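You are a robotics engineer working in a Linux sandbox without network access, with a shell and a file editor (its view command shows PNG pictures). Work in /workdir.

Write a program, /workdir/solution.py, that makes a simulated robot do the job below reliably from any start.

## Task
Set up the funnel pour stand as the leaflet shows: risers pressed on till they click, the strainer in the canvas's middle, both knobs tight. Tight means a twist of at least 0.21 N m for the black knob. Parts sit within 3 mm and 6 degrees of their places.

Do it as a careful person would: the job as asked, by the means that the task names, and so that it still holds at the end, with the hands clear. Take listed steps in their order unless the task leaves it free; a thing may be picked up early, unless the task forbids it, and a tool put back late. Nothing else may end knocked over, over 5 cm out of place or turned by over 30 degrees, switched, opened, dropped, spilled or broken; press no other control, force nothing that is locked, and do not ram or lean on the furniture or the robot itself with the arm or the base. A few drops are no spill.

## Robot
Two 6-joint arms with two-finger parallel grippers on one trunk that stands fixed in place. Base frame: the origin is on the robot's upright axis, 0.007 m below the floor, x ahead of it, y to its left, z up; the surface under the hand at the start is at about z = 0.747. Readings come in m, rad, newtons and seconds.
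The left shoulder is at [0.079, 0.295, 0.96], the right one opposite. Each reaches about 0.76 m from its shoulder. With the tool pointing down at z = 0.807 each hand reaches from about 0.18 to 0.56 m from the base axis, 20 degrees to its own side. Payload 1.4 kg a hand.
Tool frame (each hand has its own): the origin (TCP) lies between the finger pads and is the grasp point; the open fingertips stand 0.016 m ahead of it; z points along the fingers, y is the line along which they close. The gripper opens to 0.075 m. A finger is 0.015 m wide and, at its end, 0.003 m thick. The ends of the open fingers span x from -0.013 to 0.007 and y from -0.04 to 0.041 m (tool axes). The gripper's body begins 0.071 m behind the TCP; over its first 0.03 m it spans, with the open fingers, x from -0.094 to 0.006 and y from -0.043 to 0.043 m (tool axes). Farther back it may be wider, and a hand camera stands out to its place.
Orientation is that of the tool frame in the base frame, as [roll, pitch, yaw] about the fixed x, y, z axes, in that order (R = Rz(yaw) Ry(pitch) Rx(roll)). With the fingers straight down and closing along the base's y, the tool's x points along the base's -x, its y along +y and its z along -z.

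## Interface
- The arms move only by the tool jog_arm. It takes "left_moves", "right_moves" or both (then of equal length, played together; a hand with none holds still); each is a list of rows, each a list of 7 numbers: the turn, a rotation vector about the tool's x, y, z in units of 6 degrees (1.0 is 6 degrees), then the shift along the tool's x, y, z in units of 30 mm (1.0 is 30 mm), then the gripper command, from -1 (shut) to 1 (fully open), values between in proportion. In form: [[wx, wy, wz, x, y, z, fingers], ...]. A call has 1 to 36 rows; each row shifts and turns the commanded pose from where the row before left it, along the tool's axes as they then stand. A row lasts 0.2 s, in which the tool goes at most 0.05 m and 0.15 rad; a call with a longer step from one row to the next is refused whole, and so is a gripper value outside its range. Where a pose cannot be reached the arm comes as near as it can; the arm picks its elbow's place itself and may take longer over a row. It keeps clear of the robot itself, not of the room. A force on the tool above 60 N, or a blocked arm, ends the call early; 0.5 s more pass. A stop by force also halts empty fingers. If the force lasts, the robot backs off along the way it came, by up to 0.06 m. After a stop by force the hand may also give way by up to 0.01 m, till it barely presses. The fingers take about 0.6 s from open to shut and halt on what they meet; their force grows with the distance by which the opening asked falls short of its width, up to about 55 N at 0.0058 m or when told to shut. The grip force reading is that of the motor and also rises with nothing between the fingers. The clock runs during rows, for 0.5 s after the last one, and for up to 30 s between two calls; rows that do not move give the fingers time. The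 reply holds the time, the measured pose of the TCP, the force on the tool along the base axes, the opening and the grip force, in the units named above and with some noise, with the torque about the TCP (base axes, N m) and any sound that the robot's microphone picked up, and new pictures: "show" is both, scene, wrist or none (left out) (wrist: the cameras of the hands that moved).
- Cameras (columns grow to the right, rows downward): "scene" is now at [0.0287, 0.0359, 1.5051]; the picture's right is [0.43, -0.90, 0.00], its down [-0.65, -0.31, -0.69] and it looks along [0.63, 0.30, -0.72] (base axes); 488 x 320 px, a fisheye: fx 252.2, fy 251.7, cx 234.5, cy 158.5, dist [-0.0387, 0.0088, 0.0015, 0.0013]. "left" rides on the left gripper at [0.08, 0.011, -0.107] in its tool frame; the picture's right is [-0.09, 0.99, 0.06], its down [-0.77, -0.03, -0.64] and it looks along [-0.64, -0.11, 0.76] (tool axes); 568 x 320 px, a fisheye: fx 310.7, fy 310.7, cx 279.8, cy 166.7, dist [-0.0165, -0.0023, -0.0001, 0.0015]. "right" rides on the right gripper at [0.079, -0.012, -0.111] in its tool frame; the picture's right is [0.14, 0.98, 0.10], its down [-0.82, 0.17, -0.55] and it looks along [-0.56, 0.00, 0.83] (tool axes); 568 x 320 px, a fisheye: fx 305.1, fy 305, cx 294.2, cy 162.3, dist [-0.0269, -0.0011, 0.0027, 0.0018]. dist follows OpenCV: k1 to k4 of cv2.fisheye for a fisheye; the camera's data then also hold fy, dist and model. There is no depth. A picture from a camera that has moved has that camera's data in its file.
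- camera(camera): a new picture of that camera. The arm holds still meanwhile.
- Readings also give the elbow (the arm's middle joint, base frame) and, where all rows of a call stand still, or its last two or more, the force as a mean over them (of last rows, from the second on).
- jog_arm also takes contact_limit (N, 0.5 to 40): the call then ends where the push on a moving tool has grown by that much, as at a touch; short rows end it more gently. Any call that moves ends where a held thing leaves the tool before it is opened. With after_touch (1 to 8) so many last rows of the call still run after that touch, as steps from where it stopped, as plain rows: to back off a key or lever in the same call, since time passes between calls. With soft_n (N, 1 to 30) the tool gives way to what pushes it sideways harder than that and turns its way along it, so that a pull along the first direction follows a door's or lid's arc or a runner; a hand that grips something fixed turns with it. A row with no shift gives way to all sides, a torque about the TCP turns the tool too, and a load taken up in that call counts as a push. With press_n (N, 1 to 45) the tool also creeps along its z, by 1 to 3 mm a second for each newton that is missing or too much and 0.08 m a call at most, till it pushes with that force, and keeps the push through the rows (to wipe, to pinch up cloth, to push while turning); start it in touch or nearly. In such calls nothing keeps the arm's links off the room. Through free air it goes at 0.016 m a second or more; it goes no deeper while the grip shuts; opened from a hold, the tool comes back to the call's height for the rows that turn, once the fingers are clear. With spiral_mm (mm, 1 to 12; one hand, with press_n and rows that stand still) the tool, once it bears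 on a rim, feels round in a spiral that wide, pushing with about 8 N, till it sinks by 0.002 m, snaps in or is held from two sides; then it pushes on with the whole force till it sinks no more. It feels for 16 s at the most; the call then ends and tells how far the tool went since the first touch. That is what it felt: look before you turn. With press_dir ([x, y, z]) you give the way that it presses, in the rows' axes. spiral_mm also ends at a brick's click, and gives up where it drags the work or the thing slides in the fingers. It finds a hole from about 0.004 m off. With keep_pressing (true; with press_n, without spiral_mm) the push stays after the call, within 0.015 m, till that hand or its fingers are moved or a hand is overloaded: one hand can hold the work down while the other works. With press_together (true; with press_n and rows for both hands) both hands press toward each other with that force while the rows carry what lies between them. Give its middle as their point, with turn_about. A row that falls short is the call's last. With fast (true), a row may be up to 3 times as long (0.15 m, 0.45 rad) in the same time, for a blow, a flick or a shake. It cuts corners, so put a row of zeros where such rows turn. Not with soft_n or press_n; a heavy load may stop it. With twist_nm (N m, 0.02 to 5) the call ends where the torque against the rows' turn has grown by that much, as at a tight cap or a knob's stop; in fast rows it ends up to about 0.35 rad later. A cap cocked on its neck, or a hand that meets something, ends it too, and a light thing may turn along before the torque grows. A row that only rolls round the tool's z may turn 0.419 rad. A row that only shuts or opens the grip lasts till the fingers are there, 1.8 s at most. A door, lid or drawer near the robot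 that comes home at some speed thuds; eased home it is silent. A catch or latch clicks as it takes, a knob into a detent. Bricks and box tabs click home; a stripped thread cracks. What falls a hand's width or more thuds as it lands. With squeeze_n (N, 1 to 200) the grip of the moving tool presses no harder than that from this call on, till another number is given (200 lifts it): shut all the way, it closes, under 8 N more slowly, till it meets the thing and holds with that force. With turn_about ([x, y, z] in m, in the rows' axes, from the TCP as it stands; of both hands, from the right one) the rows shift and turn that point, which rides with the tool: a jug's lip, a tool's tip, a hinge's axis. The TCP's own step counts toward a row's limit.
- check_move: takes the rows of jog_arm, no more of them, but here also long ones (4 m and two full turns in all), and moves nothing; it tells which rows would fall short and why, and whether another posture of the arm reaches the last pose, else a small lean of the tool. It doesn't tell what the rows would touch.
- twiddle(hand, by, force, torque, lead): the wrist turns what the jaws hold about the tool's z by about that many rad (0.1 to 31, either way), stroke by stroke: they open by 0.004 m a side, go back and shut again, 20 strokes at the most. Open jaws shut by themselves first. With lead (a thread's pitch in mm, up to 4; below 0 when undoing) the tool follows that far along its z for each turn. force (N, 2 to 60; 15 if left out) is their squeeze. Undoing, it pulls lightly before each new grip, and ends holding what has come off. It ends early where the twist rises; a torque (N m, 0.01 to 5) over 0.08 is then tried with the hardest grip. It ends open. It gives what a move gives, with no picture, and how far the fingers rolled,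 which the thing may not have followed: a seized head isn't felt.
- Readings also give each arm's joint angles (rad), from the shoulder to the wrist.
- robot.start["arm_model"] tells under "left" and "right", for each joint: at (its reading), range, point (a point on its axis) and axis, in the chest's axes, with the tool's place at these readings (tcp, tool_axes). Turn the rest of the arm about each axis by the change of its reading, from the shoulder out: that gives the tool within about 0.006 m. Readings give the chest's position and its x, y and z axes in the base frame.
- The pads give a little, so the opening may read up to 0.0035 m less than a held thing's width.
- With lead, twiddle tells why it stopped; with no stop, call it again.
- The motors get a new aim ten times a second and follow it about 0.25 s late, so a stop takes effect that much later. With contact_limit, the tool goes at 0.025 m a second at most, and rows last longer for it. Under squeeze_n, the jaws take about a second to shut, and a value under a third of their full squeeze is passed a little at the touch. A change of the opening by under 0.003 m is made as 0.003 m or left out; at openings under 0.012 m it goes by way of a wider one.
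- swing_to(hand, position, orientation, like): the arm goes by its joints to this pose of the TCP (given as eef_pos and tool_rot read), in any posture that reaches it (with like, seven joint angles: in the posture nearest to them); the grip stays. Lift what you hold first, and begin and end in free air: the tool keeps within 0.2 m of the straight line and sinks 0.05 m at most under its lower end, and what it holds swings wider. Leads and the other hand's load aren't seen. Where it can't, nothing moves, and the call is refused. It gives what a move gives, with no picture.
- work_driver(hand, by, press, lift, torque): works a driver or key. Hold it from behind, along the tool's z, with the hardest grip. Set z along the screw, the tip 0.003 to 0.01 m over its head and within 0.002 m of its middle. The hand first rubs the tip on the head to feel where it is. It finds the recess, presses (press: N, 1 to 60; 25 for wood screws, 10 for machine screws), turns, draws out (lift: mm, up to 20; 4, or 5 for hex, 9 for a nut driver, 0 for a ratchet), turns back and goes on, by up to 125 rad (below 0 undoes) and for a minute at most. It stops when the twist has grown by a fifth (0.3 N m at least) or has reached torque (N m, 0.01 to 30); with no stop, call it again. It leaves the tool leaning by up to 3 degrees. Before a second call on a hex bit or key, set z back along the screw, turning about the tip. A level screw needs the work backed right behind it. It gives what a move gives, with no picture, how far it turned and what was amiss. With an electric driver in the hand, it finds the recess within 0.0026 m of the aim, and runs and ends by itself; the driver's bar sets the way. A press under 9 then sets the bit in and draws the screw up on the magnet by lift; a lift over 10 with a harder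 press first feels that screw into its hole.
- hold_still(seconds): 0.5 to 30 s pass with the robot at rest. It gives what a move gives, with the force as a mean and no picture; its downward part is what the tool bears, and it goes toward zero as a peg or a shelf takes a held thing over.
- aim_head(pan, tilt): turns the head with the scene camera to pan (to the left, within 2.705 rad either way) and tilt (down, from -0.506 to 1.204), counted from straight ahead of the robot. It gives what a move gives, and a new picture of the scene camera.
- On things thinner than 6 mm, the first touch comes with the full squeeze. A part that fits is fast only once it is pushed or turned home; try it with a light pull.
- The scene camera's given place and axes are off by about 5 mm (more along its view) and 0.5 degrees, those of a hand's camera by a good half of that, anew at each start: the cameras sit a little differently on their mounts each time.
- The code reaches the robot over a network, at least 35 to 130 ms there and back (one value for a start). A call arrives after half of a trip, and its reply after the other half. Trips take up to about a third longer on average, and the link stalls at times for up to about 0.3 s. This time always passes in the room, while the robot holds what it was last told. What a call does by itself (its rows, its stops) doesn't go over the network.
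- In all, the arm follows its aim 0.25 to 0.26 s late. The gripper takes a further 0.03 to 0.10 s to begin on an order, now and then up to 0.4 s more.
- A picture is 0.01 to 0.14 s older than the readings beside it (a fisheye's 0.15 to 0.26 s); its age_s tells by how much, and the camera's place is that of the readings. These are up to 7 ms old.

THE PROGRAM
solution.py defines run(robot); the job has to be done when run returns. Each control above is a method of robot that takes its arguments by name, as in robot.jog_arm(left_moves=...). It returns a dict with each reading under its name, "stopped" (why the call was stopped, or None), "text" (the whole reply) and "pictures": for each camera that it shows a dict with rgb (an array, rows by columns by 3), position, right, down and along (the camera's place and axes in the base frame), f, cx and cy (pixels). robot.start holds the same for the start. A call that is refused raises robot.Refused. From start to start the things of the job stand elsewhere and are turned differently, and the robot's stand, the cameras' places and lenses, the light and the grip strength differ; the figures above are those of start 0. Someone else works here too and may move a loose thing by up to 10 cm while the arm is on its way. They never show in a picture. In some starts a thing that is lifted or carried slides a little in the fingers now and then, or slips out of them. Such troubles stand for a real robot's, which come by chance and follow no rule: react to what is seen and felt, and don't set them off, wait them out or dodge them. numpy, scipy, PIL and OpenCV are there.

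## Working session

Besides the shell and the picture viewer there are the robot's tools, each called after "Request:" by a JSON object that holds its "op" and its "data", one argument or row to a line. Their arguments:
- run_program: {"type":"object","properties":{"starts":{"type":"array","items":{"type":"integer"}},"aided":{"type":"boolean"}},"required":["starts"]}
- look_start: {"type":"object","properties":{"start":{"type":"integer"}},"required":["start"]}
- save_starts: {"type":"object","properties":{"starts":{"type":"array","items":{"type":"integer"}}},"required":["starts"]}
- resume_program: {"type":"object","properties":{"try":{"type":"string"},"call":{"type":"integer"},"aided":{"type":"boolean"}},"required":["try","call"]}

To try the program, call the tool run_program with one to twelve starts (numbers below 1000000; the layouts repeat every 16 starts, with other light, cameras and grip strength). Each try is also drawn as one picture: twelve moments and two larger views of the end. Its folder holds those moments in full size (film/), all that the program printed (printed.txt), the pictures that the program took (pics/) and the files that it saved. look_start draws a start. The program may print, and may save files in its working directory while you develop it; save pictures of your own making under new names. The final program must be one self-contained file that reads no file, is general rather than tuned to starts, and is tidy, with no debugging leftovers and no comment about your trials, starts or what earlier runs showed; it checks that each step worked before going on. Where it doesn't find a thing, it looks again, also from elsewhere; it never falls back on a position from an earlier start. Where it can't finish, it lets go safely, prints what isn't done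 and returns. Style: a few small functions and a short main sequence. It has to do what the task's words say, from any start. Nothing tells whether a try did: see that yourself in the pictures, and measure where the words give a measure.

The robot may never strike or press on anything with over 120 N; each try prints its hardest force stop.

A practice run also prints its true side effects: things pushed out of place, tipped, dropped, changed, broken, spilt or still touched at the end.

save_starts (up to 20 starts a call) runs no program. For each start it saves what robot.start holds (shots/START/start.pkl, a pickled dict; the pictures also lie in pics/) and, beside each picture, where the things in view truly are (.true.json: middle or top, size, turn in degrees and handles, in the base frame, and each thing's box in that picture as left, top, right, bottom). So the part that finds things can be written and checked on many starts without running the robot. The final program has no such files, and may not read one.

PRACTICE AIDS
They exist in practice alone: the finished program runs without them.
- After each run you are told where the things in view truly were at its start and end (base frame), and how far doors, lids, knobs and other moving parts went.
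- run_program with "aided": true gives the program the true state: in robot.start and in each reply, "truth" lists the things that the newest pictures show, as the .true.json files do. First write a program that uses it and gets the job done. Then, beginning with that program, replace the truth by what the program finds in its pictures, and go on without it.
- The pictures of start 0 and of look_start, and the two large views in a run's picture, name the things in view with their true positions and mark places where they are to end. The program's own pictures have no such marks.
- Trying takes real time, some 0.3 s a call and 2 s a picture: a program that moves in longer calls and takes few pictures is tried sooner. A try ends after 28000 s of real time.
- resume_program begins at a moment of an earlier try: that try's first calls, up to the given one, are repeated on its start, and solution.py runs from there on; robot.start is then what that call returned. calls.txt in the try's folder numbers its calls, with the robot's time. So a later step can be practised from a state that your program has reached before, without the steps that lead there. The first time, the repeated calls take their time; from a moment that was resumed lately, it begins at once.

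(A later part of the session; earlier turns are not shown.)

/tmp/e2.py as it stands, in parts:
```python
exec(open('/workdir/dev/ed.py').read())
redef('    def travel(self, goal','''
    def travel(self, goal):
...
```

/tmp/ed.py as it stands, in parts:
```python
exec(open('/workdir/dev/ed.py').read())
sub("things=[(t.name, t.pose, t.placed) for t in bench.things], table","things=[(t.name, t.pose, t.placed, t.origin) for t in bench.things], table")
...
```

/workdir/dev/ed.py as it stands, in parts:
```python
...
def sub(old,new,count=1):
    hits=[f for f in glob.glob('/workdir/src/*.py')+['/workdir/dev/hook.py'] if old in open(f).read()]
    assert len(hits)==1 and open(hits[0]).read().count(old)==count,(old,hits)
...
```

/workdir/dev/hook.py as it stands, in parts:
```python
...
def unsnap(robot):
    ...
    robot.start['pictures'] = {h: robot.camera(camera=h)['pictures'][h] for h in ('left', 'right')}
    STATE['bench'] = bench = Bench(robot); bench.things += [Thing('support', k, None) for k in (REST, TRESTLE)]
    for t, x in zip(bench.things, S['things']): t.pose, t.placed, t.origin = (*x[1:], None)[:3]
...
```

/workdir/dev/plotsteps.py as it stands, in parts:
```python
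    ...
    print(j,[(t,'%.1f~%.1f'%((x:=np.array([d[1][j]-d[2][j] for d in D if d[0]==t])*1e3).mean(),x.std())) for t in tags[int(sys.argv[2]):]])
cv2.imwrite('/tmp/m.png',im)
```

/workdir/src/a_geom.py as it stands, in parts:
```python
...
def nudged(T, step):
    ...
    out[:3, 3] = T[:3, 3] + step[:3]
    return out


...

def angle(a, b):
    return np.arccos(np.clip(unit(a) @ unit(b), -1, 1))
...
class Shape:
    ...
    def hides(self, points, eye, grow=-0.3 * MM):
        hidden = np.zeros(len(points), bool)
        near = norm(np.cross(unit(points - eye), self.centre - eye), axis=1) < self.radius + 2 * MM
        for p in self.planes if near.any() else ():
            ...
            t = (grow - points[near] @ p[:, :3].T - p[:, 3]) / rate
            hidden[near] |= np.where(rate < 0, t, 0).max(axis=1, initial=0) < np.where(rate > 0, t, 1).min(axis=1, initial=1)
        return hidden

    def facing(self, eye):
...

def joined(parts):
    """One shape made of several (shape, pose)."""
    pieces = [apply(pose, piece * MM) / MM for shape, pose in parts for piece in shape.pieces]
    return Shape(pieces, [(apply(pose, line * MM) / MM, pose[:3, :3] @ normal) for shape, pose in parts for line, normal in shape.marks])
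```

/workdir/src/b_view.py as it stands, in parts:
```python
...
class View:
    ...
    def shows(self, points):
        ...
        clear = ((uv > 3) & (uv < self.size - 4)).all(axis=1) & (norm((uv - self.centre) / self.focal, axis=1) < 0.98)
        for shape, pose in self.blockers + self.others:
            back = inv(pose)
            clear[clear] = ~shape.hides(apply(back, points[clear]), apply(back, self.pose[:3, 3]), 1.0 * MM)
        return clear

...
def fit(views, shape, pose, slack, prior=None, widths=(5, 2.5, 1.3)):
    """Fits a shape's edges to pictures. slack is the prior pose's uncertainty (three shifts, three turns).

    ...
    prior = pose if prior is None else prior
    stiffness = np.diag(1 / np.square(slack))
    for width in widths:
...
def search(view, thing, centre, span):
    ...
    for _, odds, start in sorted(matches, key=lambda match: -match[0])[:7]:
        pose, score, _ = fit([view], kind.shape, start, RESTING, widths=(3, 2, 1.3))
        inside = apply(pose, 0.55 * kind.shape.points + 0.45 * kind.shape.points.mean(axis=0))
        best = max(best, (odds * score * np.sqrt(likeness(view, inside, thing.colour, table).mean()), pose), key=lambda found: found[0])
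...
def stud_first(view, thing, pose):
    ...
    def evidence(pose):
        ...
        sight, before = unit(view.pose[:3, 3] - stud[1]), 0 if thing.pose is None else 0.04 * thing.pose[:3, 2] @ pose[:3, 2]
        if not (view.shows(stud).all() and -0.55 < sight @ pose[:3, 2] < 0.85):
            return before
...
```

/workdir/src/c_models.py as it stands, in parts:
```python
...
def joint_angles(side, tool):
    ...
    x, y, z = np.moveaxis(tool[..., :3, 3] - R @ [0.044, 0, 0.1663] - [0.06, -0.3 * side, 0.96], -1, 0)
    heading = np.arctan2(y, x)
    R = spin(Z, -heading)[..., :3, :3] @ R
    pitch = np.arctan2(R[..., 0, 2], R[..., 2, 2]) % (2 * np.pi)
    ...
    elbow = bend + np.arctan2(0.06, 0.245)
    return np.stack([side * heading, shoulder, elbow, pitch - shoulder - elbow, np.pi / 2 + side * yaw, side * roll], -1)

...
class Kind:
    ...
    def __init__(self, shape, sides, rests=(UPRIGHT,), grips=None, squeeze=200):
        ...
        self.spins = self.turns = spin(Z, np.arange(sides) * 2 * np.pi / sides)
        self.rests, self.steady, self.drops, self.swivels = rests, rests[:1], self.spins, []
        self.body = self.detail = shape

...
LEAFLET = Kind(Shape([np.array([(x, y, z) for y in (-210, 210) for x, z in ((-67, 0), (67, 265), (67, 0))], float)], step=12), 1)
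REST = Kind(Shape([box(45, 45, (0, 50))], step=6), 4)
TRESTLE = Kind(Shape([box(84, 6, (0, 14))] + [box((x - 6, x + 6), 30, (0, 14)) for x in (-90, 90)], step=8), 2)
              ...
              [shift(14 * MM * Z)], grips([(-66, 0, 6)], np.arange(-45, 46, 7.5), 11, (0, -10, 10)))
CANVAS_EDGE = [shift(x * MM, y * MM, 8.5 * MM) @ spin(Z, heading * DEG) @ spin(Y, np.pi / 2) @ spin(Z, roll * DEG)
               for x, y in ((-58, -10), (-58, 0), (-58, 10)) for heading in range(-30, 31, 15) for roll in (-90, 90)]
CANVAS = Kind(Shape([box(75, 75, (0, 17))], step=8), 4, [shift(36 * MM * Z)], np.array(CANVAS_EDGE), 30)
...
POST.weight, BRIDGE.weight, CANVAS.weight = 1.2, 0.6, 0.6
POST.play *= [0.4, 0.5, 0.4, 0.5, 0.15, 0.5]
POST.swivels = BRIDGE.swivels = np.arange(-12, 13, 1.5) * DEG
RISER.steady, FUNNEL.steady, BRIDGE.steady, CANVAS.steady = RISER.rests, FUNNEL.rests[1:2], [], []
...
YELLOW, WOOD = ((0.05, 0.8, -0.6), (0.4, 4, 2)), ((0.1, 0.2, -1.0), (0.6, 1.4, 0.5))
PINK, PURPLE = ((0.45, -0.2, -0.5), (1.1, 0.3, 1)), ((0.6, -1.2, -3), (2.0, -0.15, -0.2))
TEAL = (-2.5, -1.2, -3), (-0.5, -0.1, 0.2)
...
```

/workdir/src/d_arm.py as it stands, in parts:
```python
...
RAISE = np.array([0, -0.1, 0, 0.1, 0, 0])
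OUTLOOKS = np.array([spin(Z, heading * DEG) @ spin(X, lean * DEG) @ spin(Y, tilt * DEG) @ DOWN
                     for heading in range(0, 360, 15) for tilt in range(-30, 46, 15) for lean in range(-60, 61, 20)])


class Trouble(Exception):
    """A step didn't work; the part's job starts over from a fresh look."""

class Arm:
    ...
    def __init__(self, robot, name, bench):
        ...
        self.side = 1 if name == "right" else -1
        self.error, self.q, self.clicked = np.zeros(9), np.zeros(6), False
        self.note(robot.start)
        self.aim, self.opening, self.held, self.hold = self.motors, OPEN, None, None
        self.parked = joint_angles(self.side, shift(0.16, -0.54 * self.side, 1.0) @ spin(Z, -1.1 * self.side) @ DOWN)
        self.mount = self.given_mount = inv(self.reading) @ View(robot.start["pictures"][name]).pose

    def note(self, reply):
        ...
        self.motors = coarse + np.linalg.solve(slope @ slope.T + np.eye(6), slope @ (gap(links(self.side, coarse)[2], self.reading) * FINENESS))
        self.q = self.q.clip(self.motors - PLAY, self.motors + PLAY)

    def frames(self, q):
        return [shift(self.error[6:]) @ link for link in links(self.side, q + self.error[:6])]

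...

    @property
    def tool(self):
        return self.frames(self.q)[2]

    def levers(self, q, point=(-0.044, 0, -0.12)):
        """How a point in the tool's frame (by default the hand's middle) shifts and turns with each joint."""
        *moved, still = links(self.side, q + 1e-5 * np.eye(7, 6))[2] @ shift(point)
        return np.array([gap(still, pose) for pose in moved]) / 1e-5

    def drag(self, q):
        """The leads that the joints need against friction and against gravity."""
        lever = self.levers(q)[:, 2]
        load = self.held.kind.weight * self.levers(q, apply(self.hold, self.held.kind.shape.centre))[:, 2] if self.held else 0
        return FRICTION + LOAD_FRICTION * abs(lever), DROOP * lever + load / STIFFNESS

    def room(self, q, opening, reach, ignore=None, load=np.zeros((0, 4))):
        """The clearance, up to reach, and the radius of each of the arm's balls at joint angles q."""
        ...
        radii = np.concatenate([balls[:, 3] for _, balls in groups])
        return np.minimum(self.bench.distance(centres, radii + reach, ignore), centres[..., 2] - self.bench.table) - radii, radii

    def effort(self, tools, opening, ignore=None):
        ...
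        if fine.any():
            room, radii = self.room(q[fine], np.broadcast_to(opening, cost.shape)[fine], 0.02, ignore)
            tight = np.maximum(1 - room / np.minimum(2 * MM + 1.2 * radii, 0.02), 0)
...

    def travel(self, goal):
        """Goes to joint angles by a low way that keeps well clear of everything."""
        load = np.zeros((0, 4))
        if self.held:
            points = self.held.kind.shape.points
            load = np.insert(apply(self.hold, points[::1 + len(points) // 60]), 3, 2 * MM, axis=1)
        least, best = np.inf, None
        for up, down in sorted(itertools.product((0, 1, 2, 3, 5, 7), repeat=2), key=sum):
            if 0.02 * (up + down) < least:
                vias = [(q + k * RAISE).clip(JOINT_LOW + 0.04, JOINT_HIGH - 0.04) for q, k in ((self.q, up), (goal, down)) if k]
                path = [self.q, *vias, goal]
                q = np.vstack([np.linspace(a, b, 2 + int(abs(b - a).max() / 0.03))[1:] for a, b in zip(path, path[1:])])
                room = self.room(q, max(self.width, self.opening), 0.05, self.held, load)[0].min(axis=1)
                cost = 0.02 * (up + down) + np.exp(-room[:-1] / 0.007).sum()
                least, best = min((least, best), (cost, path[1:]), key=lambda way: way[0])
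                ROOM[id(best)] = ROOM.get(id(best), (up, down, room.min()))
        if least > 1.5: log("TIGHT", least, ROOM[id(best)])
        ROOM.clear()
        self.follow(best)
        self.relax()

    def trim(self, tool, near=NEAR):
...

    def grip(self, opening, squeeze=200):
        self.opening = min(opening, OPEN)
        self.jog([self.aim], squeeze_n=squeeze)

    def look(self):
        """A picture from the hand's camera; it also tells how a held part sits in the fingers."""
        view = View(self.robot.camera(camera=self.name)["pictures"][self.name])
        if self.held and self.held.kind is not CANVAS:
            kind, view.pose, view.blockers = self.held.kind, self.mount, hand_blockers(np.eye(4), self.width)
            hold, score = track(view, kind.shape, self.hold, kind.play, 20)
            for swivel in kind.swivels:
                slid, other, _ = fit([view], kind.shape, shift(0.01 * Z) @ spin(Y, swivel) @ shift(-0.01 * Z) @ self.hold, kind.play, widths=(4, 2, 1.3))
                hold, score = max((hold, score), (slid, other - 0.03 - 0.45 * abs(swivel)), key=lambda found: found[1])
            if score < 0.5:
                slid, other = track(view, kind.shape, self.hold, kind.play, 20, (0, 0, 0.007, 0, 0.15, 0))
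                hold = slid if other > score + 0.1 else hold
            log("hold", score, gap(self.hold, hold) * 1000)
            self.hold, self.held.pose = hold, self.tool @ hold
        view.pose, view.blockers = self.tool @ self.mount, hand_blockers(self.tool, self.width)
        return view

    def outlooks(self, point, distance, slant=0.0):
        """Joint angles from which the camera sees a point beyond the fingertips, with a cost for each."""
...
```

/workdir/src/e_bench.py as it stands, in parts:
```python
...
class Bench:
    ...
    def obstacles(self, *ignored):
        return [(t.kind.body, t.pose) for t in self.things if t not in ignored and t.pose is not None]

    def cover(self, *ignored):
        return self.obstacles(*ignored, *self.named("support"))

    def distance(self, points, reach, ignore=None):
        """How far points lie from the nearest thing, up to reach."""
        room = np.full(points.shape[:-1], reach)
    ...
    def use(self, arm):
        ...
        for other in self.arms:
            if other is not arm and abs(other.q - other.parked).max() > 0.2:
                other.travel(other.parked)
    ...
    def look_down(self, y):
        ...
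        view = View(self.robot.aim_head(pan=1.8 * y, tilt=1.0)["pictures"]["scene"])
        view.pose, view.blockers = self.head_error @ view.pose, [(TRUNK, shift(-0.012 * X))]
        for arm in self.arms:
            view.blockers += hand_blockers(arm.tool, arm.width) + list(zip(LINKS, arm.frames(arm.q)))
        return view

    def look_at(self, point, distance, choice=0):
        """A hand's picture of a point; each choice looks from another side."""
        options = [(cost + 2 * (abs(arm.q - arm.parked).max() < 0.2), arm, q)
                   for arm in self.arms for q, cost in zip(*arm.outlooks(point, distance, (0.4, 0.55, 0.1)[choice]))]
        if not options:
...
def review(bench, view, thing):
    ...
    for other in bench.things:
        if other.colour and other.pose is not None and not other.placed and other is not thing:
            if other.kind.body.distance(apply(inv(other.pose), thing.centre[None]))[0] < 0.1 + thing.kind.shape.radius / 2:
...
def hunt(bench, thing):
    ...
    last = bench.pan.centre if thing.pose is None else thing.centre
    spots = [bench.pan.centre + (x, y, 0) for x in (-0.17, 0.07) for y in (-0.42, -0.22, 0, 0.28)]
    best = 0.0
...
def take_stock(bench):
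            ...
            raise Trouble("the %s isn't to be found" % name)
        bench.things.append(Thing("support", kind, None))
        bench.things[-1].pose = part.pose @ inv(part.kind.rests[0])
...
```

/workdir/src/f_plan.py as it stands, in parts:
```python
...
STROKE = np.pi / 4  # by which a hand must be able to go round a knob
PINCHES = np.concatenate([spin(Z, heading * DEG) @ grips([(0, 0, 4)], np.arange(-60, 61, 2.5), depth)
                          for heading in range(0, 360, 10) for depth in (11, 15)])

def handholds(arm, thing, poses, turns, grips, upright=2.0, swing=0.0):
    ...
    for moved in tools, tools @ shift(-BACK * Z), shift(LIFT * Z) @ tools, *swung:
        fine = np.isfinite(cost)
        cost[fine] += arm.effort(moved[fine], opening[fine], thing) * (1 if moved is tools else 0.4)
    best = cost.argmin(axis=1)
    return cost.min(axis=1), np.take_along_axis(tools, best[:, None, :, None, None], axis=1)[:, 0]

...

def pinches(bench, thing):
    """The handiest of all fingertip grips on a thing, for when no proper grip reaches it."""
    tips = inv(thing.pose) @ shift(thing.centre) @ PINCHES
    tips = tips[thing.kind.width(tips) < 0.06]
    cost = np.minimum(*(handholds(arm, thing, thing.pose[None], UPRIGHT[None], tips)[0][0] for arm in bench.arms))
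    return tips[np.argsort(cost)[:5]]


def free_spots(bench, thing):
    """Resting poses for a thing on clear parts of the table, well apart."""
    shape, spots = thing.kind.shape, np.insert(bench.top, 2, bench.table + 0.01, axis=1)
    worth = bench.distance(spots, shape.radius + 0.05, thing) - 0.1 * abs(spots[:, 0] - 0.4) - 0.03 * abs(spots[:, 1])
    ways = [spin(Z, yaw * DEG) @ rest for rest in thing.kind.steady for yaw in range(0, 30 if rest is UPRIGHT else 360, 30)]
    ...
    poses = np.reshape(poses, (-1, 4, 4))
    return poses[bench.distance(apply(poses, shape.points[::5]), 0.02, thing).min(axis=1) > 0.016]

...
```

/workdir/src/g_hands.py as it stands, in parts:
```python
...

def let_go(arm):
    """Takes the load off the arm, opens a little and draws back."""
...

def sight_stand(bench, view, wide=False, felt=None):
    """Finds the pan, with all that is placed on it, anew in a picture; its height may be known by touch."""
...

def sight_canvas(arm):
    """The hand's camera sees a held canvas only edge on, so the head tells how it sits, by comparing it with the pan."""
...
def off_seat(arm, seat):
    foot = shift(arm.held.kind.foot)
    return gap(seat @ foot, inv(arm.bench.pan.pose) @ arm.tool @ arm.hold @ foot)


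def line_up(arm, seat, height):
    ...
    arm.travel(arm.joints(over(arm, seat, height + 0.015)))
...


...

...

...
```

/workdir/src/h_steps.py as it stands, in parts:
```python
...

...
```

```bash
cd /workdir && cat > /tmp/e.py <<'EOF'
exec(open('/workdir/dev/ed.py').read())
# ---- geometry
sub('''



def joined(parts):''','''

def hidden(obstacles, points, eye):
    """Which points the obstacles (shape, pose) hide from a place."""
    out = np.zeros(len(points), bool)
    for shape, pose in obstacles:
        back = inv(pose)
        out[~out] = shape.hides(apply(back, points[~out]), apply(back, eye), 1.0 * MM)
    return out


def distance(obstacles, points, reach):
    """How far points lie from the nearest obstacle, up to reach."""
    room = np.full(points.shape[:-1], reach)
    x, y, z = np.ascontiguousarray(np.moveaxis(points, -1, 0))
    for shape, pose in obstacles:
        centre, half = apply(pose, shape.centre), abs(pose[:3, :3]) @ shape.half
        near = (abs(x - centre[0]) - half[0] < room) & (abs(y - centre[1]) - half[1] < room) & (z - centre[2] - half[2] < room)
        room[near] = np.minimum(room[near], shape.distance(apply(inv(pose), points[near])))
    return room


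def joined(parts):''')
sub('''        hidden = np.zeros(len(points), bool)
        near''','''        out = np.zeros(len(points), bool)
        near''')
sub('''            hidden[near] |=''','''            out[near] |=''')
sub('''        return hidden
''','''        return out
''')
sub('''def angle(a, b):''','''def heading(T):
    """The turn about the vertical that a nearly upright pose has."""
    return spin(Z, np.arctan2(T[1, 0], T[0, 0]))


def angle(a, b):''')
sub('''        for shape, pose in self.blockers + self.others:
            back = inv(pose)
            clear[clear] = ~shape.hides(apply(back, points[clear]), apply(back, self.pose[:3, 3]), 1.0 * MM)
''','''        clear[clear] = ~hidden(self.blockers + self.others, points[clear], self.pose[:3, 3])
''')
sub('''slack is the prior pose's uncertainty (three shifts, three turns).''','''slack is the prior pose's uncertainty: three shifts and three turns, or six such steps.''')
sub('''    stiffness = np.diag(1 / np.square(slack))''','''    stiffness = inv(slack.T @ slack if np.ndim(slack) == 2 else np.diag(np.square(slack)))''')
sub('''        pose, score, _ = fit([view], kind.shape, start, RESTING, widths=(3, 2, 1.3))
        inside''','''        if kind.shape.half[2] * norm(start[:2, 3] - centre[:2]) > 2 * MM * (view.pose[2, 3] - centre[2]):  # a tall thing looks different there
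            start = sweep(view, thing, start[None], (0.02, 0.02), table)[0][1]
        pose, score, _ = fit([view], kind.shape, start, RESTING, widths=(3, 2, 1.3))
        inside''')
sub('< sight @ pose[:3, 2] < 0.85','< sight @ pose[:3, 2] < 0.7')
sub('((0.6, -1.2, -3), (2.0, -0.15, -0.2))','((0.45, -1.2, -3), (2.0, -0.05, -0.3))')
sub('REST = Kind(Shape([box(45, 45, (0, 50))], step=6), 4)','REST = Kind(Shape([box(35, 35, (0, 50))], step=6), 4)')
sub('''self.spins, []
''','''self.spins, [0]
''')
sub('POST.swivels = BRIDGE.swivels = np.arange(-12, 13, 1.5) * DEG','POST.swivels = BRIDGE.swivels = CANVAS.swivels = np.arange(-9, 10, 3) * DEG')
sub('POST.play *= [0.4, 0.5, 0.4, 0.5, 0.15, 0.5]','POST.play = BRIDGE.play = POST.play * [0.6, 0.5, 0.6, 0.5, 0.1, 0.5]')
sub('for heading in range(-30, 31, 15) for roll','for yaw in range(-30, 31, 15) for roll')
sub('spin(Z, heading * DEG) @ spin(Y, np.pi / 2)','spin(Z, yaw * DEG) @ spin(Y, np.pi / 2)')
sub('''spin(Z, heading * DEG) @ spin(X, lean * DEG) @ spin(Y, tilt * DEG) @ DOWN
                     for heading in''','''spin(Z, yaw * DEG) @ spin(X, lean * DEG) @ spin(Y, tilt * DEG) @ DOWN
                     for yaw in''')
sub('''    heading = np.arctan2(y, x)
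    R = spin(Z, -heading)''','''    bearing = np.arctan2(y, x)
    R = spin(Z, -bearing)''')
sub('side * heading,','side * bearing,')
# ---- arm
sub('''class Trouble(Exception):
''','''class Failure(Exception):
    """The job can't be finished."""


class Trouble(Failure):
''')
sub('''        self.error, self.q, self.clicked = np.zeros(9), np.zeros(6), False
        self.note(robot.start)
        self.aim, self.opening, self.held, self.hold = self.motors, OPEN, None, None
''','''        self.error, self.q, self.clicked, self.held, self.hold = np.zeros(9), np.zeros(6), False, None, None
        self.note(robot.start)
        self.aim, self.opening, self.view = self.motors, OPEN, View(robot.start["pictures"][name])
''')
sub('''inv(self.reading) @ View(robot.start["pictures"][name]).pose''','''inv(self.reading) @ self.view.pose''')
sub('''        self.q = self.q.clip(self.motors - PLAY, self.motors + PLAY)
''','''        self.q = self.q.clip(self.motors - PLAY, self.motors + PLAY)
        if self.held:
            self.held.pose = self.tool @ self.hold
''')
sub('''    def levers(self''','''    @property
    def body(self):
        return hand_blockers(self.tool, self.width) + list(zip(LINKS, self.frames(self.q)))

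    @property
    def other(self):
        return self.bench.arms[self.side > 0]

    @property
    def away(self):
        return abs(self.q - self.parked).max() < 0.2

    def levers(self''')
sub('def room(self, q, opening, reach, ignore=None, load=','def room(self, q, opening, reach, obstacles, load=')
sub('self.bench.distance(centres, radii + reach, ignore)','distance(obstacles, centres, radii + reach)')
sub('[fine], 0.02, ignore)','[fine], 0.02, self.bench.obstacles(ignore))')
redef('    def travel(','''
    def travel(self, goal):
        """Goes to joint angles by a low way that keeps well clear of everything."""
        load, obstacles = np.zeros((0, 4)), self.bench.obstacles(self.held) + self.other.body
        if self.held:
            points = self.held.kind.shape.points
            load = np.insert(apply(self.hold, points[::1 + len(points) // 60]), 3, 2 * MM, axis=1)
        least, best = np.inf, None
        for up, down in sorted(itertools.product((0, 1, 2, 3, 5, 7), repeat=2), key=sum):
            if 0.02 * (up + down) < least:
                vias = [(q + k * RAISE).clip(JOINT_LOW + 0.04, JOINT_HIGH - 0.04) for q, k in ((self.q, up), (goal, down)) if k]
                path = [self.q, *vias, goal]
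                q = np.vstack([np.linspace(a, b, 2 + int(abs(b - a).max() / 0.03))[1:] for a, b in zip(path, path[1:])])
                room = self.room(q, max(self.width, self.opening), 0.05, obstacles, load)[0].min(axis=1)
                cost = 0.02 * (up + down) + np.exp(-room[:-1] / 0.007).sum()
                if cost < least: ROOM[0] = (up, down, room.min(), room.argmin(), len(room))
                least, best = min((least, best), (cost, path[1:]), key=lambda way: way[0])
        if least > 1.5: log("TIGHT", least, ROOM[0])
        self.follow(best)
        self.relax()
''')
redef('    def grip(','''
    def grip(self, opening, squeeze=200):
        """Sets the fingers. The joints' leads are taken off, lest the arm creep on meanwhile."""
        self.opening = min(opening, OPEN)
        self.jog([self.motors + self.drag(self.q)[1]], squeeze_n=squeeze)
''')
redef('    def look(self):','''
    def look(self):
        """A picture from the hand's camera; it also tells how a held part sits in the fingers."""
        view = View(self.robot.camera(camera=self.name)["pictures"][self.name])
        if self.held and self.held.kind is not CANVAS:
            kind, view.pose, view.blockers = self.held.kind, self.mount, hand_blockers(np.eye(4), self.width)
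            hold, score = track(view, kind.shape, self.hold, kind.play, 20)
            if score < 0.5:
                slid, other = track(view, kind.shape, self.hold, kind.play, 20, (0, 0, 0.007, 0, 2.5 * kind.play[4], 0))
                hold = slid if other > score + 0.1 else hold
            log("hold", score, gap(self.hold, hold) * 1000)
            self.hold, self.held.pose = hold, self.tool @ hold
        view.pose, view.blockers = self.tool @ self.mount, hand_blockers(self.tool, self.width) + self.other.body
        return view
''')
redef('    def outlooks(','''
    def outlooks(self, point, far, slant=0.0, across=0 * Z):
        """Joint angles from which the camera sees a point beyond the fingertips, with a cost for each, the best first."""
        sight = unit(0.03 * Z - self.mount[:3, 3])
        tools = np.concatenate([shift(point) @ OUTLOOKS @ shift(-self.mount[:3, 3] - k * far * sight) for k in (1, 1.3, 1.7)])
        q, sights = self.joints(tools), tools[:, :3, :3] @ sight
        cost = np.repeat([0, 0.8, 2], len(OUTLOOKS)) + 0.15 * abs(q - self.q).max(axis=1)
        cost += (2 + 16 * slant) * (np.arccos(-sights[:, 2]) - slant) ** 2 + 8 * (sights @ across) ** 4
        best = np.argsort(cost + strain(q))[:600]
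        cost = cost[best] + self.effort(shift(-0.02 * Z) @ tools[best], OPEN) / 2 + strain(q[best]) / 2
        order = np.argsort(cost)[:np.isfinite(cost).sum()]
        return q[best][order], cost[order]
''')
# ---- bench
sub('''        return [(t.kind.body, t.pose) for t in self.things if t not in ignored and t.pose is not None]''','''        return [(TRUNK, UPRIGHT)] + [(t.kind.body, t.pose) for t in self.things if t not in ignored and t.pose is not None]''')
redef('    def distance(self, points, reach, ignore','')
sub('''"support"))


    def move''','''"support"))

    def move''')
sub('other is not arm and abs(other.q - other.parked).max() > 0.2','other is not arm and not other.away')
sub('2 * (abs(arm.q - arm.parked).max() < 0.2)','2 * arm.away')
sub('''        view.pose, view.blockers = self.head_error @ view.pose, [(TRUNK, shift(-0.012 * X))]
        for arm in self.arms:
            view.blockers += hand_blockers(arm.tool, arm.width) + list(zip(LINKS, arm.frames(arm.q)))
''','''        view.pose, view.blockers = self.head_error @ view.pose, [(TRUNK, shift(-0.012 * X)), *self.arms[0].body, *self.arms[1].body]
''')
sub('def look_at(self, point, distance, choice=0)','def look_at(self, point, far, choice=0)')
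sub('arm.outlooks(point, distance,','arm.outlooks(point, far,')
sub('''    spots = [bench.pan.centre + (x, y, 0) for x in (-0.17, 0.07) for y in (-0.42, -0.22, 0, 0.28)]''','''    spots = [np.array([x, bench.pan.centre[1] + y, bench.table]) for x in (0.34, 0.62) for y in (-0.42, -0.22, 0, 0.28)]''')
sub('bench.things.append(Thing("support", kind, None))','bench.things.append(Thing("support", kind, WOOD))')
sub('if other.colour and other.pose is not None and not other.placed and other is not thing:','if other.pose is not None and not other.placed and other is not thing and other.kind is not TRESTLE:')
sub("Thing('support', k, None)","Thing('support', k, WOOD)")
# ---- plan
sub('''PINCHES = np.concatenate([spin(Z, heading * DEG) @ grips([(0, 0, 4)], np.arange(-60, 61, 2.5), depth)
                          for heading in range(0, 360, 10) for depth in (11, 15)])''','''PINCHES = np.concatenate([spin(Z, yaw * DEG) @ grips([(0, 0, 4)], np.arange(-60, 61, 2.5), depth, leans)
                          for yaw in range(0, 360, 10) for depth, leans in ((11, [0]), (15, [0, -15, 15]))])
SIGHT_LINE = np.linspace((0.06, 0, -0.11), (0.016, 0, -0.022), 5)  # from the camera to a part, as the hand comes near''')
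sub('''    best = cost.argmin(axis=1)
''','''    fine = np.isfinite(cost)
    cost[fine] += 6 * (distance(arm.bench.cover(thing), apply(tools[fine], SIGHT_LINE), 0.01).min(axis=1) < 5 * MM)
    best = cost.argmin(axis=1)
''')
redef('def pinches(','''
def pinches(bench, thing):
    """The handiest of all fingertip grips on a thing, for when no proper grip reaches it."""
    places = apply(thing.pose, np.outer([0.012, 0.065, 0.115], Z)) if thing.kind is POST else [thing.centre]
    tips = np.concatenate([inv(thing.pose) @ shift(place) @ PINCHES for place in places])
    tips = tips[thing.kind.width(tips) < thing.kind.width(tips).min() + 0.012]
    cost = np.minimum(*(handholds(arm, thing, thing.pose[None], UPRIGHT[None], tips)[0][0] for arm in bench.arms))
    return tips[np.argsort(cost)[:5]]
''')
sub('''    worth = bench.distance(spots, shape.radius + 0.05, thing)''','''    worth = distance(bench.obstacles(thing), spots, shape.radius + 0.05)''')
sub('bench.distance(apply(poses, shape.points[::5]), 0.02, thing)','distance(bench.obstacles(thing), apply(poses, shape.points[::5]), 0.02)')
EOF
python3 /tmp/e.py && grep -n "bench.distance\|heading" src/* | cut -c1-150; dev/build.sh full; (ONLY=knob dev/par.sh sim1 7 10; ONLY=post dev/par.sh sim1 2 6 7 9 10 12;  ONLY=canvas dev/par.sh sim1 $(seq 0 15)) | tr '\n' ' '
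```

```text
ok 0.9s
7: R3/30 PFAIL[ 0.76 -0.43] 0s 10: R12R6/38 PFAIL[ 0.78 -0.25] 0s 2: L21L15/50 L8R2/70 1s 9: L24R17/50 L9L3/45 1s 10: L24R15/50 L3/65 1s 12: R3/50 L6/70 0s 6: L21L15/50 L8L2/55 2s 7: R23R15/50 L14R8/55 1s 8: R40/60 0s 0: L44/61 0s 9: L40/60 0s 1: R40/61 0s 2: L42/64 0s 10: R40/65 0s 11: L42/56 0s 3: R40/60 0s 4: L38/65 0s 12: L40/61 0s 13: R40/61 0s 5: L40/60 0s 6: L43/60 0s 14: R42/65 0s 7: L40/60 0s 15: R41/60 0s Traceback (most recent call last):
  File "/tmp/e.py", line 109, in <module>
    redef('    def travel(','''
    ~~~~~^^^^^^^^^^^^^^^^^^^^^^
        def travel(self, goal):
        ^^^^^^^^^^^^^^^^^^^^^^^
    ...<17 lines>...
            self.relax()
            ^^^^^^^^^^^^
    ''')
    ^^^^
  File "<string>", line 8, in redef
AssertionError: ('    def travel(', ['/workdir/src/b_view.py', '/workdir/src/d_arm.py'])
```

```bash
cd /workdir && python3 - <<'EOF'
s=open('/tmp/e.py').read();i=s.index("redef('    def travel(',")
open('/tmp/e2.py','w').write("exec(open('/workdir/dev/ed.py').read())\n"+s[i:].replace("redef('    def travel(',","redef('    def travel(self, goal',"))
EOF
python3 /tmp/e2.py && grep -n "bench.distance\|heading" src/* | cut -c1-150; dev/build.sh full; (ONLY=knob dev/par.sh sim1 7 10; ONLY=post dev/par.sh sim1 2 6 7 9 10 12;  ONLY=canvas dev/par.sh sim1 $(seq 0 15)) | tr '\n' ' '
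```

```text
src/a_geom.py:74:def heading(T):
ok 1.0s
7: R3/30 PFAIL[ 0.76 -0.43] 0s 10: R15R6/38 PFAIL[ 0.78 -0.25] 0s 2: L21L15/50 L8R2/70 1s 9: L24R17/50 L9L3/45 1s 10: L24R15/50 L3/65 1s 12: R3/50 L6/70 0s 6: L21L15/50 L8L2/55 2s 7: R23R15/50 L14R8/55 1s 8: R40/60 0s 0: L44/61 0s 9: L40/60 0s 1: R41/56 0s 10: R40/65 0s 2: L42/64 0s 11: L42/56 0s 3: R41/55 0s 12: L40/61 0s 4: L38/65 0s 13: R41/56 0s 5: L40/60 0s 14: R42/65 0s 6: L43/60 0s 7: L40/60 0s 15: R41/60 0s 
```

```bash
cd /workdir && cat > /tmp/t.py <<'EOF'
exec(open('/workdir/dev/simbase.py').read())
np.set_printoptions(precision=3)
for s in (7,10):
    b=mkbench(s);th=max(b.named('knob'),key=lambda t:t.centre[0]);arm=b.arms[0]
    for depth in (15,18,21):
      for lean in (0,15,-15,25,-25):
        yaws=np.arange(-30,30,2.5);tl=np.arange(-70,-30,1.)
        T=np.concatenate([shift(th.centre)@spin(Z,y*DEG)@grips([(0,0,4)],tl,depth,[lean]) for y in yaws])
        q=arm.joints(T);ok=np.isfinite(strain(q))
        r,rad=arm.room(q[ok],np.full(ok.sum(),.045),.03,b.obstacles(th));k=r.min(1).argmax()
        print(s,depth,lean,ok.sum(),'room %.1f'%(r[k].min()*1000),r[k].argmin(),T[ok][k][:3,2],q[ok][k][2].round(2),end=' | ' if lean!=-25 else '\n')
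EOF
python3 /tmp/t.py | cut -c1-330
```

```text
7 15 0 309 room -13.1 23 [ 0.831  0.109 -0.545] 0.42 | 7 15 15 265 room -16.2 22 [ 0.846 -0.256 -0.468] 0.87 | 7 15 -15 379 room -6.4 21 [ 0.812  0.134 -0.568] 0.43 | 7 15 25 250 room -16.2 22 [ 0.851 -0.24  -0.467] 0.9 | 7 15 -25 422 room -5.1 23 [ 0.844  0.173 -0.507] 0.74
7 18 0 331 room -10.5 21 [ 0.826  0.146 -0.545] 0.41 | 7 18 15 281 room -15.9 21 [ 0.851  0.171 -0.497] 0.45 | 7 18 -15 404 room -4.1 23 [ 0.804  0.127 -0.581] 0.43 | 7 18 25 264 room -16.1 22 [ 0.879 -0.184 -0.439] 0.96 | 7 18 -25 442 room -2.9 23 [ 0.819  0.133 -0.558] 0.67
7 21 0 349 room -6.5 21 [ 0.816  0.144 -0.559] 0.38 | 7 21 15 297 room -12.8 23 [ 0.841  0.174 -0.512] 0.43 | 7 21 -15 423 room -1.0 23 [ 0.797  0.162 -0.581] 0.44 | 7 21 25 274 room -14.8 22 [ 0.777 -0.116 -0.618] 0.43 | 7 21 -25 463 room -0.7 23 [ 0.812  0.123 -0.57 ] 0.68
10 15 0 308 room -6.0 22 [ 0.819 -0.182 -0.545] 0.38 | 10 15 15 349 room 0.6 41 [ 0.804 -0.127 -0.581] 0.4 | 10 15 -15 279 room -13.1 23 [ 0.842 -0.241 -0.483] 0.47 | 10 15 25 370 room -2.7 41 [ 0.79  -0.092 -0.606] 0.38 | 10 15 -25 271 room -14.9 22 [ 0.844 -0.286 -0.453] 0.35
10 18 0 330 room -4.5 22 [ 0.81  -0.217 -0.545] 0.37 | 10 18 15 370 room 2.4 41 [ 0.797 -0.162 -0.581] 0.45 | 10 18 -15 296 room -11.7 23 [ 0.83  -0.278 -0.483] 0.42 | 10 18 25 391 room -0.8 41 [ 0.785 -0.048 -0.618] 0.37 | 10 18 -25 287 room -15.9 23 [ 0.84  -0.317 -0.439] 0.39
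10 21 0 350 room -5.5 22 [ 0.809 -0.255 -0.53 ] 0.47 | 10 21 15 390 room 4.3 41 [ 0.782 -0.189 -0.595] 0.36 | 10 21 -15 315 room -13.0 23 [ 0.827 -0.312 -0.468] 0.46 | 10 21 25 412 room 1.2 41 [ 0.77  -0.105 -0.63 ] 0.35 | 10 21 -25 302 room -14.9 23 [ 0.785  0.048 -0.618] 0.36
```

```bash
cd /workdir && cat > dev/top.py <<'EOF'
exec(open('/workdir/dev/simbase.py').read())
ims=[]
for s in map(int,sys.argv[1:]):
    b=mkbench(s);im=np.full((420,640,3),255,np.uint8);px=lambda p:np.c_[320-p[:,1]*500,440-p[:,0]*500].astype(np.int32)
    for t in b.things:
        cv2.polylines(im,[cv2.convexHull(px(apply(t.pose,t.kind.shape.corners)))],True,(0,0,0),1);cv2.putText(im,t.name[:3],tuple(map(int,px(t.centre[None])[0]-[10,0])),0,.35,(0,0,255))
    for y in (-.3,.3):cv2.circle(im,tuple(map(int,px(np.array([[.06,y]]))[0])),5,(255,0,0))
    cv2.putText(im,str(s),(5,15),0,.6,(0,0,0));ims.append(im)
cv2.imwrite('/tmp/m.png',np.hstack(ims))
EOF
python3 dev/top.py 7 10
```

```text
(no output)
```

View /tmp/m.png

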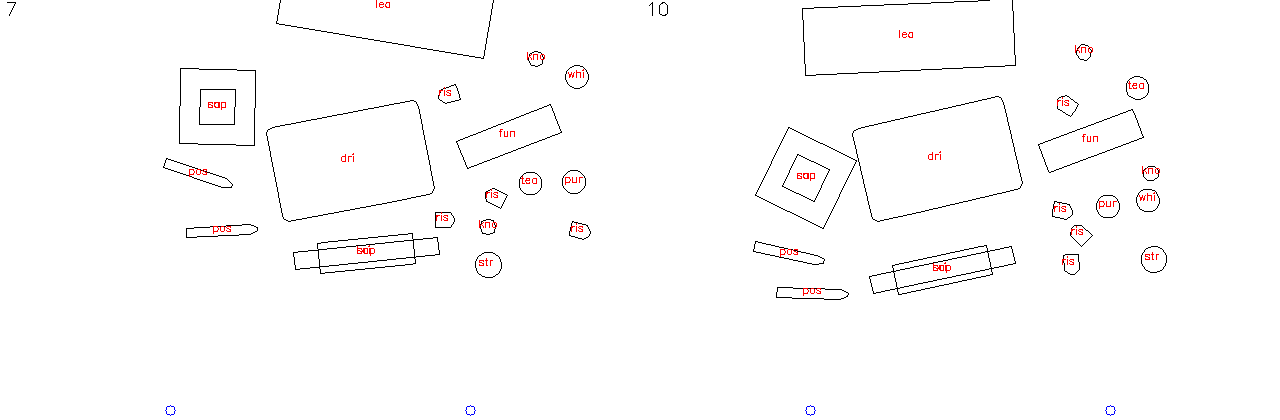

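```bash
cd /workdir && cat > /tmp/e.py <<'EOF'
exec(open('/workdir/dev/ed.py').read())
sub('''spin(Z, yaw * DEG) @ grips([(0, 0, 4)], np.arange(-60, 61, 2.5), depth, leans)
                          for yaw in range(0, 360, 10) for depth, leans in ((11, [0]), (15, [0, -15, 15]))])''','''spin(Z, yaw * DEG) @ grips([(0, 0, 4)], np.arange(-60, 61, 2.5), depth)
                          for yaw in range(0, 360, 10) for depth in (11, 14)])
RAKES = np.array([spin(Z, yaw * DEG) @ spin(Y, tilt * DEG) @ DOWN @ spin(Z, roll * DEG) @ shift(-0.016 * Z)
                  for yaw in range(-16, 17, 4) for tilt in range(-70, -20, 2) for roll in range(-90, 91, 10)])''')
sub('''    return tips[np.argsort(cost)[:5]]''','''    return tips[np.argsort(cost)[:min(5, (cost < 35).sum())]]''')
sub('''def let_go(arm):''','''def rake(bench, thing):
    """Draws a thing that no grip reaches nearer, with the shut fingertips laid over its far edge."""
    arm, half = bench.arms[int(thing.centre[1] > 0)], thing.kind.shape.half
    out = unit((thing.centre - [0.06, -0.3 * arm.side, 0]) * [1, 1, 0])
    reaches = np.concatenate([frame(out, np.cross(Z, out), Z, k * half[0] * out + half[2] * Z) @ RAKES for k in (1.5, 1.1, 0.5)])
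    cost = np.repeat([0, 5, 15], len(RAKES)) + 5 * reaches[:, 2, 2]
    cost += sum(arm.effort(shift(thing.centre + step) @ reaches, 0, thing) for step in (-2 * MM * Z, 0.03 * Z, -0.06 * out))
    best = reaches[cost.argmin()]
    log("rake", cost.min(), cost.argmin() // len(RAKES), best[:3, 2], best[:3, 0], arm.joints(shift(thing.centre) @ best))
    if not np.isfinite(cost.min()):
        raise Trouble("no hand reaches the %s" % thing.name)
    arm.opening = 0.012
    bench.use(arm).travel(arm.joints(shift(thing.centre + 0.03 * Z) @ best))
    refit(arm, thing, 40)
    arm.grip(0, 10)
    arm.settle(shift(thing.centre + 0.01 * Z) @ best, 2 * NEAR)
    arm.touch(shift(thing.centre) @ best, half[2])
    arm.move(shift(-0.06 * out - MM * Z) @ arm.tool, 0.006)
    arm.opening, thing.pose = 0.012, shift(-0.05 * out) @ thing.pose
    arm.move(shift(LIFT * Z) @ arm.tool)
    log("raked", rel(thing))


def let_go(arm):''')
redef('def sight_stand(','''
def find_stand(bench, view, wide):
    """The pan's pose in a picture, going by all that is placed on it, and a score."""
    parts, last = [t for t in bench.things if t.placed], bench.pan.pose
    view.others = bench.cover(*parts)
    shape = joined([(t.kind.detail, inv(last) @ t.pose) for t in parts])
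    level = shift(*last[:2, 3], bench.table if wide else last[2, 3]) @ heading(last)
    pose, score = track(view, shape, level, STANDING, 12, (0.014 * wide, 0.014 * wide, 0, 0, 0, 0))
    log("anchor", score, gap(level, pose) * 1000)
    return pose, score
''')
redef('def sight_canvas(','''
def watch(arm):
    """Brings the other hand's camera to where it sees the held part across the holding hand's line of sight."""
    thing, helper, view = arm.held, arm.other, arm.other.view
    shape, foot = thing.kind.shape, apply(thing.pose, thing.kind.foot)
    own = unit(foot - apply(arm.tool, arm.mount[:3, 3]))
    q, cost = helper.outlooks(thing.centre - 0.02 * Z, 0.24 + 0.5 * shape.radius, 0.7, own * (thing.kind is not CANVAS))
    apart = helper.room(q, OPEN, 0.07, arm.body)[0].min(axis=1) > 0.06
    q, cost, points = q[apart][:80], cost[apart][:80], apply(thing.pose, shape.points[::1 + len(shape.points) // 40])
    if not len(q):
        raise Trouble("the other hand can't see the %s" % thing.name)
    for i, tool in enumerate(helper.frames(q)[2]):
        view.pose, view.blockers, view.others = tool @ helper.mount, hand_blockers(tool, OPEN) + arm.body, arm.bench.cover(thing)
        cost[i] += 8 * np.average(~view.shows(points), weights=1 / (0.03 + norm(points - foot, axis=1)))
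    log("watch", len(q), cost.argmin(), cost.min(), cost[0])
    helper.opening = OPEN
    helper.travel(q[cost.argmin()])


def swivelled(hold, angle):
    return shift(0.01 * Z) @ spin(Y, angle) @ shift(-0.01 * Z) @ hold


def sight(arm, wide=False):
    """Finds how the held part stands to the stand. One camera leaves the depth open, so both hands' lines of sight are crossed."""
    def cross_in(view, pan, part, doubt):
        place, eye = apply(inv(pan), np.array([apply(part, kind.foot), view.pose[:3, 3]]))
        places.append(place)
        weights.append(inv(np.eye(3) + 50 * np.outer(unit(place - eye), unit(place - eye)) + pan[:3, :3].T @ doubt @ pan[:3, :3]))
        foot = np.linalg.solve(sum(weights), sum(w @ p for w, p in zip(weights, places)))
        bench.move(bench.pan, shift(apply(arm.tool @ arm.hold, kind.foot)) @ bearing @ shift(-foot))
        log("   cross", place * 1000, unit(place - eye), (foot - place) @ weights[-1] @ (foot - place) * 1e6, rel(arm.held))

    bench, kind, axes, places, weights = arm.bench, arm.held.kind, arm.tool[:3, :3], [], []
    view = arm.other.look()
    pan, found = find_stand(bench, view, wide)
    view.others = bench.cover(arm.held)
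    slack = (np.kron(np.eye(2), axes) * [0.005, 0.005, 0.005, 0.012, 0.03, 0.012]).T
    part, score = max((track(view, kind.shape, arm.tool @ swivelled(arm.hold, a), slack, 14) for a in kind.swivels), key=lambda f: f[1])
    log("side", score, gap(arm.hold, inv(arm.tool) @ part) * 1000)
    if min(found, score) > FOUND:
        arm.hold = swivelled(arm.hold, rotvec(heading(pan) @ inv(pan) @ part @ inv(arm.held.pose)) @ axes[:, 1])
        bearing = heading(arm.tool @ arm.hold @ inv(part) @ pan)
        cross_in(view, pan, part, 0 * axes)
    view = arm.look()
    pan, found = find_stand(bench, view, wide and not places)
    if found > FOUND:
        bearing = bearing if places else heading(pan)
        cross_in(view, pan, arm.held.pose, (kind is CANVAS) * axes * [30, 0, 30] @ axes.T)
    if not places:
        raise Trouble("the stand isn't where it was seen")
''')
redef('def line_up(','''
def line_up(arm, seat, height):
    """Brings the held part to a height over its seat, steering by sight."""
    arm.travel(arm.joints(over(arm, seat, height + 0.015)))
    watch(arm)
    for attempt in range(5):
        sight(arm, attempt == 0)
        miss = off_seat(arm, seat)
        log("line", miss * 1000)
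        if attempt and norm(miss[:2]) < 0.002 + attempt * MM and miss[2] < height + 0.008:
            return
        arm.settle(over(arm, seat, height), NEAR * [1.5, 1.5, 2, 0.7, 0.7, 1])
    raise Trouble("the %s doesn't get over its place" % arm.held.name)
''')
redef('def aim_anew(','')
sub('''


def is_seated''','''def is_seated''') if False else None
sub('''    shape, thing.pose, thing.placed = thing.kind.shape, bench.pan.pose @ seat, False
    for choice in range(2):
        view = bench.look_at(thing.centre, 0.18 + 0.7 * shape.radius, choice)
        sight_stand(bench, view, True)
        view.others, place = bench.cover(thing), bench.pan.pose @ seat
''','''    shape, thing.pose, thing.placed = thing.kind.shape, bench.pan.pose @ seat, False
    for choice in range(3):
        view = bench.look_at(thing.centre, 0.18 + 0.7 * shape.radius, choice)
        pan, found = find_stand(bench, view, True)
        if found < FOUND:
            continue
        bench.move(bench.pan, pan)
        view.others, place = bench.cover(thing), pan @ seat
''')
# ---- steps
redef('def feel_in(','''
def feel_in(arm, seat, rim):
    """Lowers the held part onto its seat; as long as it stays up on the rim, lifts it and tries again close by."""
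    for offset in TAPS:
        arm.settle(shift(offset) @ over(arm, seat, rim + 6 * MM), NEAR * [1, 1, 1.3, 1.5, 1.5, 1])
        if 0.25 * rim < tap(arm, seat, offset) < 0.8 * rim:
            sight(arm)
        if off_seat(arm, seat)[2] < 0.6 * rim:
            return
        arm.move(shift(0.008 * Z) @ arm.tool)
        sight(arm)
    raise Trouble("the %s doesn't go in" % arm.held.name)
''')
redef('def stand_strainer(','''
def stand_strainer(arm, seat):
    line_up(arm, seat, 0.009)
    for attempt in range(6):
        arm.settle(over(arm, seat, 4 * MM))
        arm.settle(over(arm, seat, 0.5 * MM), NEAR * [1, 1, 0.5, 1, 1, 2])
        sight(arm)
        log("set", off_seat(arm, seat) * 1000, rel(arm.held))
        if norm(off_seat(arm, seat)[:3] * [1, 1, 0.5]) < (1.1 + 0.2 * attempt) * MM:
            return
''')
redef('def lay_bridge(','''
def lay_bridge(arm, seat):
    """The end by the hand goes on first. Held loosely, the other end is swung to and fro till it drops on its stud."""
    def swung(rise, swing=0, along=0):
        ends = spin(Z, swing / (2 * SPAN)) @ spin(Y, -rise / (2 * SPAN))
        return seat @ shift(BRIDGE.foot + along * MM * X) @ ends @ shift(-BRIDGE.foot)

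    for _ in range(4):
        line_up(arm, swung(20), 0.024)
        feel_in(arm, swung(20), 0.016)
        for alongs in (0,), (2, -2):
            arm.settle(over(arm, swung(12), 3 * MM), NEAR * [1, 1, 1, 0.6, 0.6, 0.4])
            arm.grip(0, 2)
            for along, swing in [*itertools.product(alongs, (0, 6, -6)), (0, 0)]:
                arm.move(over(arm, swung(0, swing, along), 3 * MM), 0.003)
            arm.grip(0)
            sight(arm)
            ends = apply(inv(bench.pan.pose @ seat) @ arm.held.pose, np.outer([1, -1], BRIDGE.foot))
            log("swung", ends.ravel() * 1000, rel(arm.held))
            if ends[:, 2].max() < 0.009:
                return
        arm.move(shift(0.03 * Z) @ arm.tool, 0.005)
    raise Trouble("the bridge doesn't go on")
'''.replace('inv(bench.pan','inv(arm.bench.pan'))
redef('def screw_knob(','''
def tighten(arm, arc):
    """Turns a threaded knob down stroke by stroke; toward the thread's end it goes notch by notch and feels the twist."""
    turns, higher, twists = 0.0, 1.5 * MM, []
    for _ in range(280 // (len(arc) - 1)):
        level = higher + max(STUD_TIP - MM - PITCH * turns, 0)
        with suppress(Trouble):
            arm.grip(0.055)
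            arm.follow(arm.joints(over(arm, arc[::-1], level + MM)))
            arm.relax()
            arm.settle(over(arm, arc[0], level), NEAR * [2, 2, 1.2, 2, 2, 3])
            arm.grip(0, KNOB.squeeze)
            if not 0.025 < arm.width < 0.0335:  # the fingers have slid off its top, or have the bridge
                higher = np.clip(higher + 2 * MM * np.sign(arm.width - 0.03), -4 * MM, 8 * MM)
                log("  regrip", arm.width, rel(arm.held))
                continue
            notches = 4 if turns < 3.5 else 1
            for path in arm.joints(over(arm, arc[1:], level)).reshape(-1, notches, 6):
                twists.append(arm.follow(path, 0.012)[arm.name + "_moment"][2])
                turns += notches * NOTCH / (2 * np.pi)
                if twists[-1] > np.clip(min(twists[-3:]), np.median(twists), np.median(twists) + 0.2) + TIGHT:
                    log("tight", turns, np.median(twists), twists[-6:], rel(arm.held))
                    return
            log("  stroke", twists[-4:], arm.width, rel(arm.held))
    let_go(arm)
    raise Failure("a knob doesn't get tight")


def screw_knob(arm, seat):
    """Starts the knob on its thread with the longest stroke that the arm has room for, then tightens it."""
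    circle = seat @ spin(Z, -NOTCH * np.arange(48))
    cost = arm.effort(over(arm, circle), 0.055, arm.held) + strain(arm.joints(over(arm, circle, 0.03)))
    arc = circle[min((slice(first, first + count + 1) for first in range(0, 32, 2) for count in (4, 8, 12)),
                     key=lambda part: cost[part].max() - 4 * np.log(part.stop - part.start))]
    log("arc", len(arc), cost[:32:2])
    for count, offset in enumerate(TAPS[1:]):
        if count % 3 == 0:
            line_up(arm, arc[0], STUD_TIP + 0.008)
        arm.bench.use(arm).settle(shift(offset) @ over(arm, arc[0], STUD_TIP + 5 * MM))
        height = tap(arm, arc[0], offset)
        arm.follow(arm.joints(shift(offset) @ over(arm, arc[1:], height - MM)))
        if takes_bridge_along(arm, seat):
            arm.settle(over(arm, arc[-1], STUD_TIP - MM), 2 * NEAR)
            return tighten(arm, arc)
    raise Trouble("the knob doesn't catch its thread")
''')
sub('CANVAS_SEAT, STUD_TIP = 38.5 * MM, 6 * MM','CANVAS_SEAT, STUD_TIP, PITCH = 38.5 * MM, 6 * MM, 1.25 * MM')
# ---- main
sub('''            arm, grip, grasp, _, _ = plan(''','''            if thing.badly_held and awkwardness(bench, thing) > 45 and not len(pinches(bench, thing)):
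                rake(bench, thing)
                continue
            arm, grip, grasp, _, _ = plan(''')
sub('    for _ in range(6):\n        if not bench.holder:','    for _ in range(7):\n        if not bench.holder:')
sub('if abs(arm.q - arm.parked).max() > 0.2:','if not arm.away:')
sub('''    except Trouble as trouble:
        print("Not finished:", trouble)
    bench.use(None)''','''    except (Failure, robot.Refused) as failure:
        print("Not finished: %s. Not in place: %s." % (failure, ", ".join(t.name for t in bench.things if t.kind.grips is not None and not t.placed)))
        with suppress(Failure, robot.Refused):
            recover(bench, True)
    with suppress(Failure, robot.Refused):
        bench.use(None)''')
import re,glob
for f in glob.glob('/workdir/src/*.py'):
    s=open(f).read();open(f,'w').write(s[:3]+re.sub(r'\n{4,}','\n\n\n',s[3:]))
EOF
python3 /tmp/e.py && dev/build.sh full; cat dev/check.py dev/full.py; cat > /tmp/t.py <<'EOF'
exec(open('/workdir/dev/simbase.py').read())
def log(*a): print(*a)
for s in (7,10):
    b=mkbench(s);th=max(b.named('knob'),key=lambda t:t.centre[0])
    for t in b.named('riser'):t.pose=None
    print(len(pinches(b,th)))
    try: rake(b,th)
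    except AttributeError: pass
    th.pose=shift(-.05*X)@th.pose;print(awkwardness(b,th),len(pinches(b,th)))
EOF
python3 /tmp/t.py
```

```text
ok 1.1s
import dis,builtins,time,types
t=time.time();c=compile(open('/workdir/solution.py').read(),'solution.py','exec');G={};exec(c,G)
def walk(c):
    for i in dis.get_instructions(c):
        if i.opname=='LOAD_GLOBAL' and i.argval not in G and not hasattr(builtins,i.argval): print('UNDEFINED',i.argval,'in',c.co_name)
    for k in c.co_consts:
        if isinstance(k,types.CodeType): walk(k)
walk(c);print('ok %.1fs'%(time.time()-t))
run = wrap(run)
0
rake inf 0 [ 0.84 -0.42 -0.34] [-0.45 -0.89 -0.  ] [-0.03  1.72  0.4  -0.16  1.97 -1.41]Traceback (most recent call last):
  File "/tmp/t.py", line 7, in <module>
    try: rake(b,th)
         ~~~~^^^^^^
  File "/workdir/src/g_hands.py", line 65, in rake
    raise Trouble("no hand reaches the %s" % thing.name)
x.Trouble: no hand reaches the knob
```

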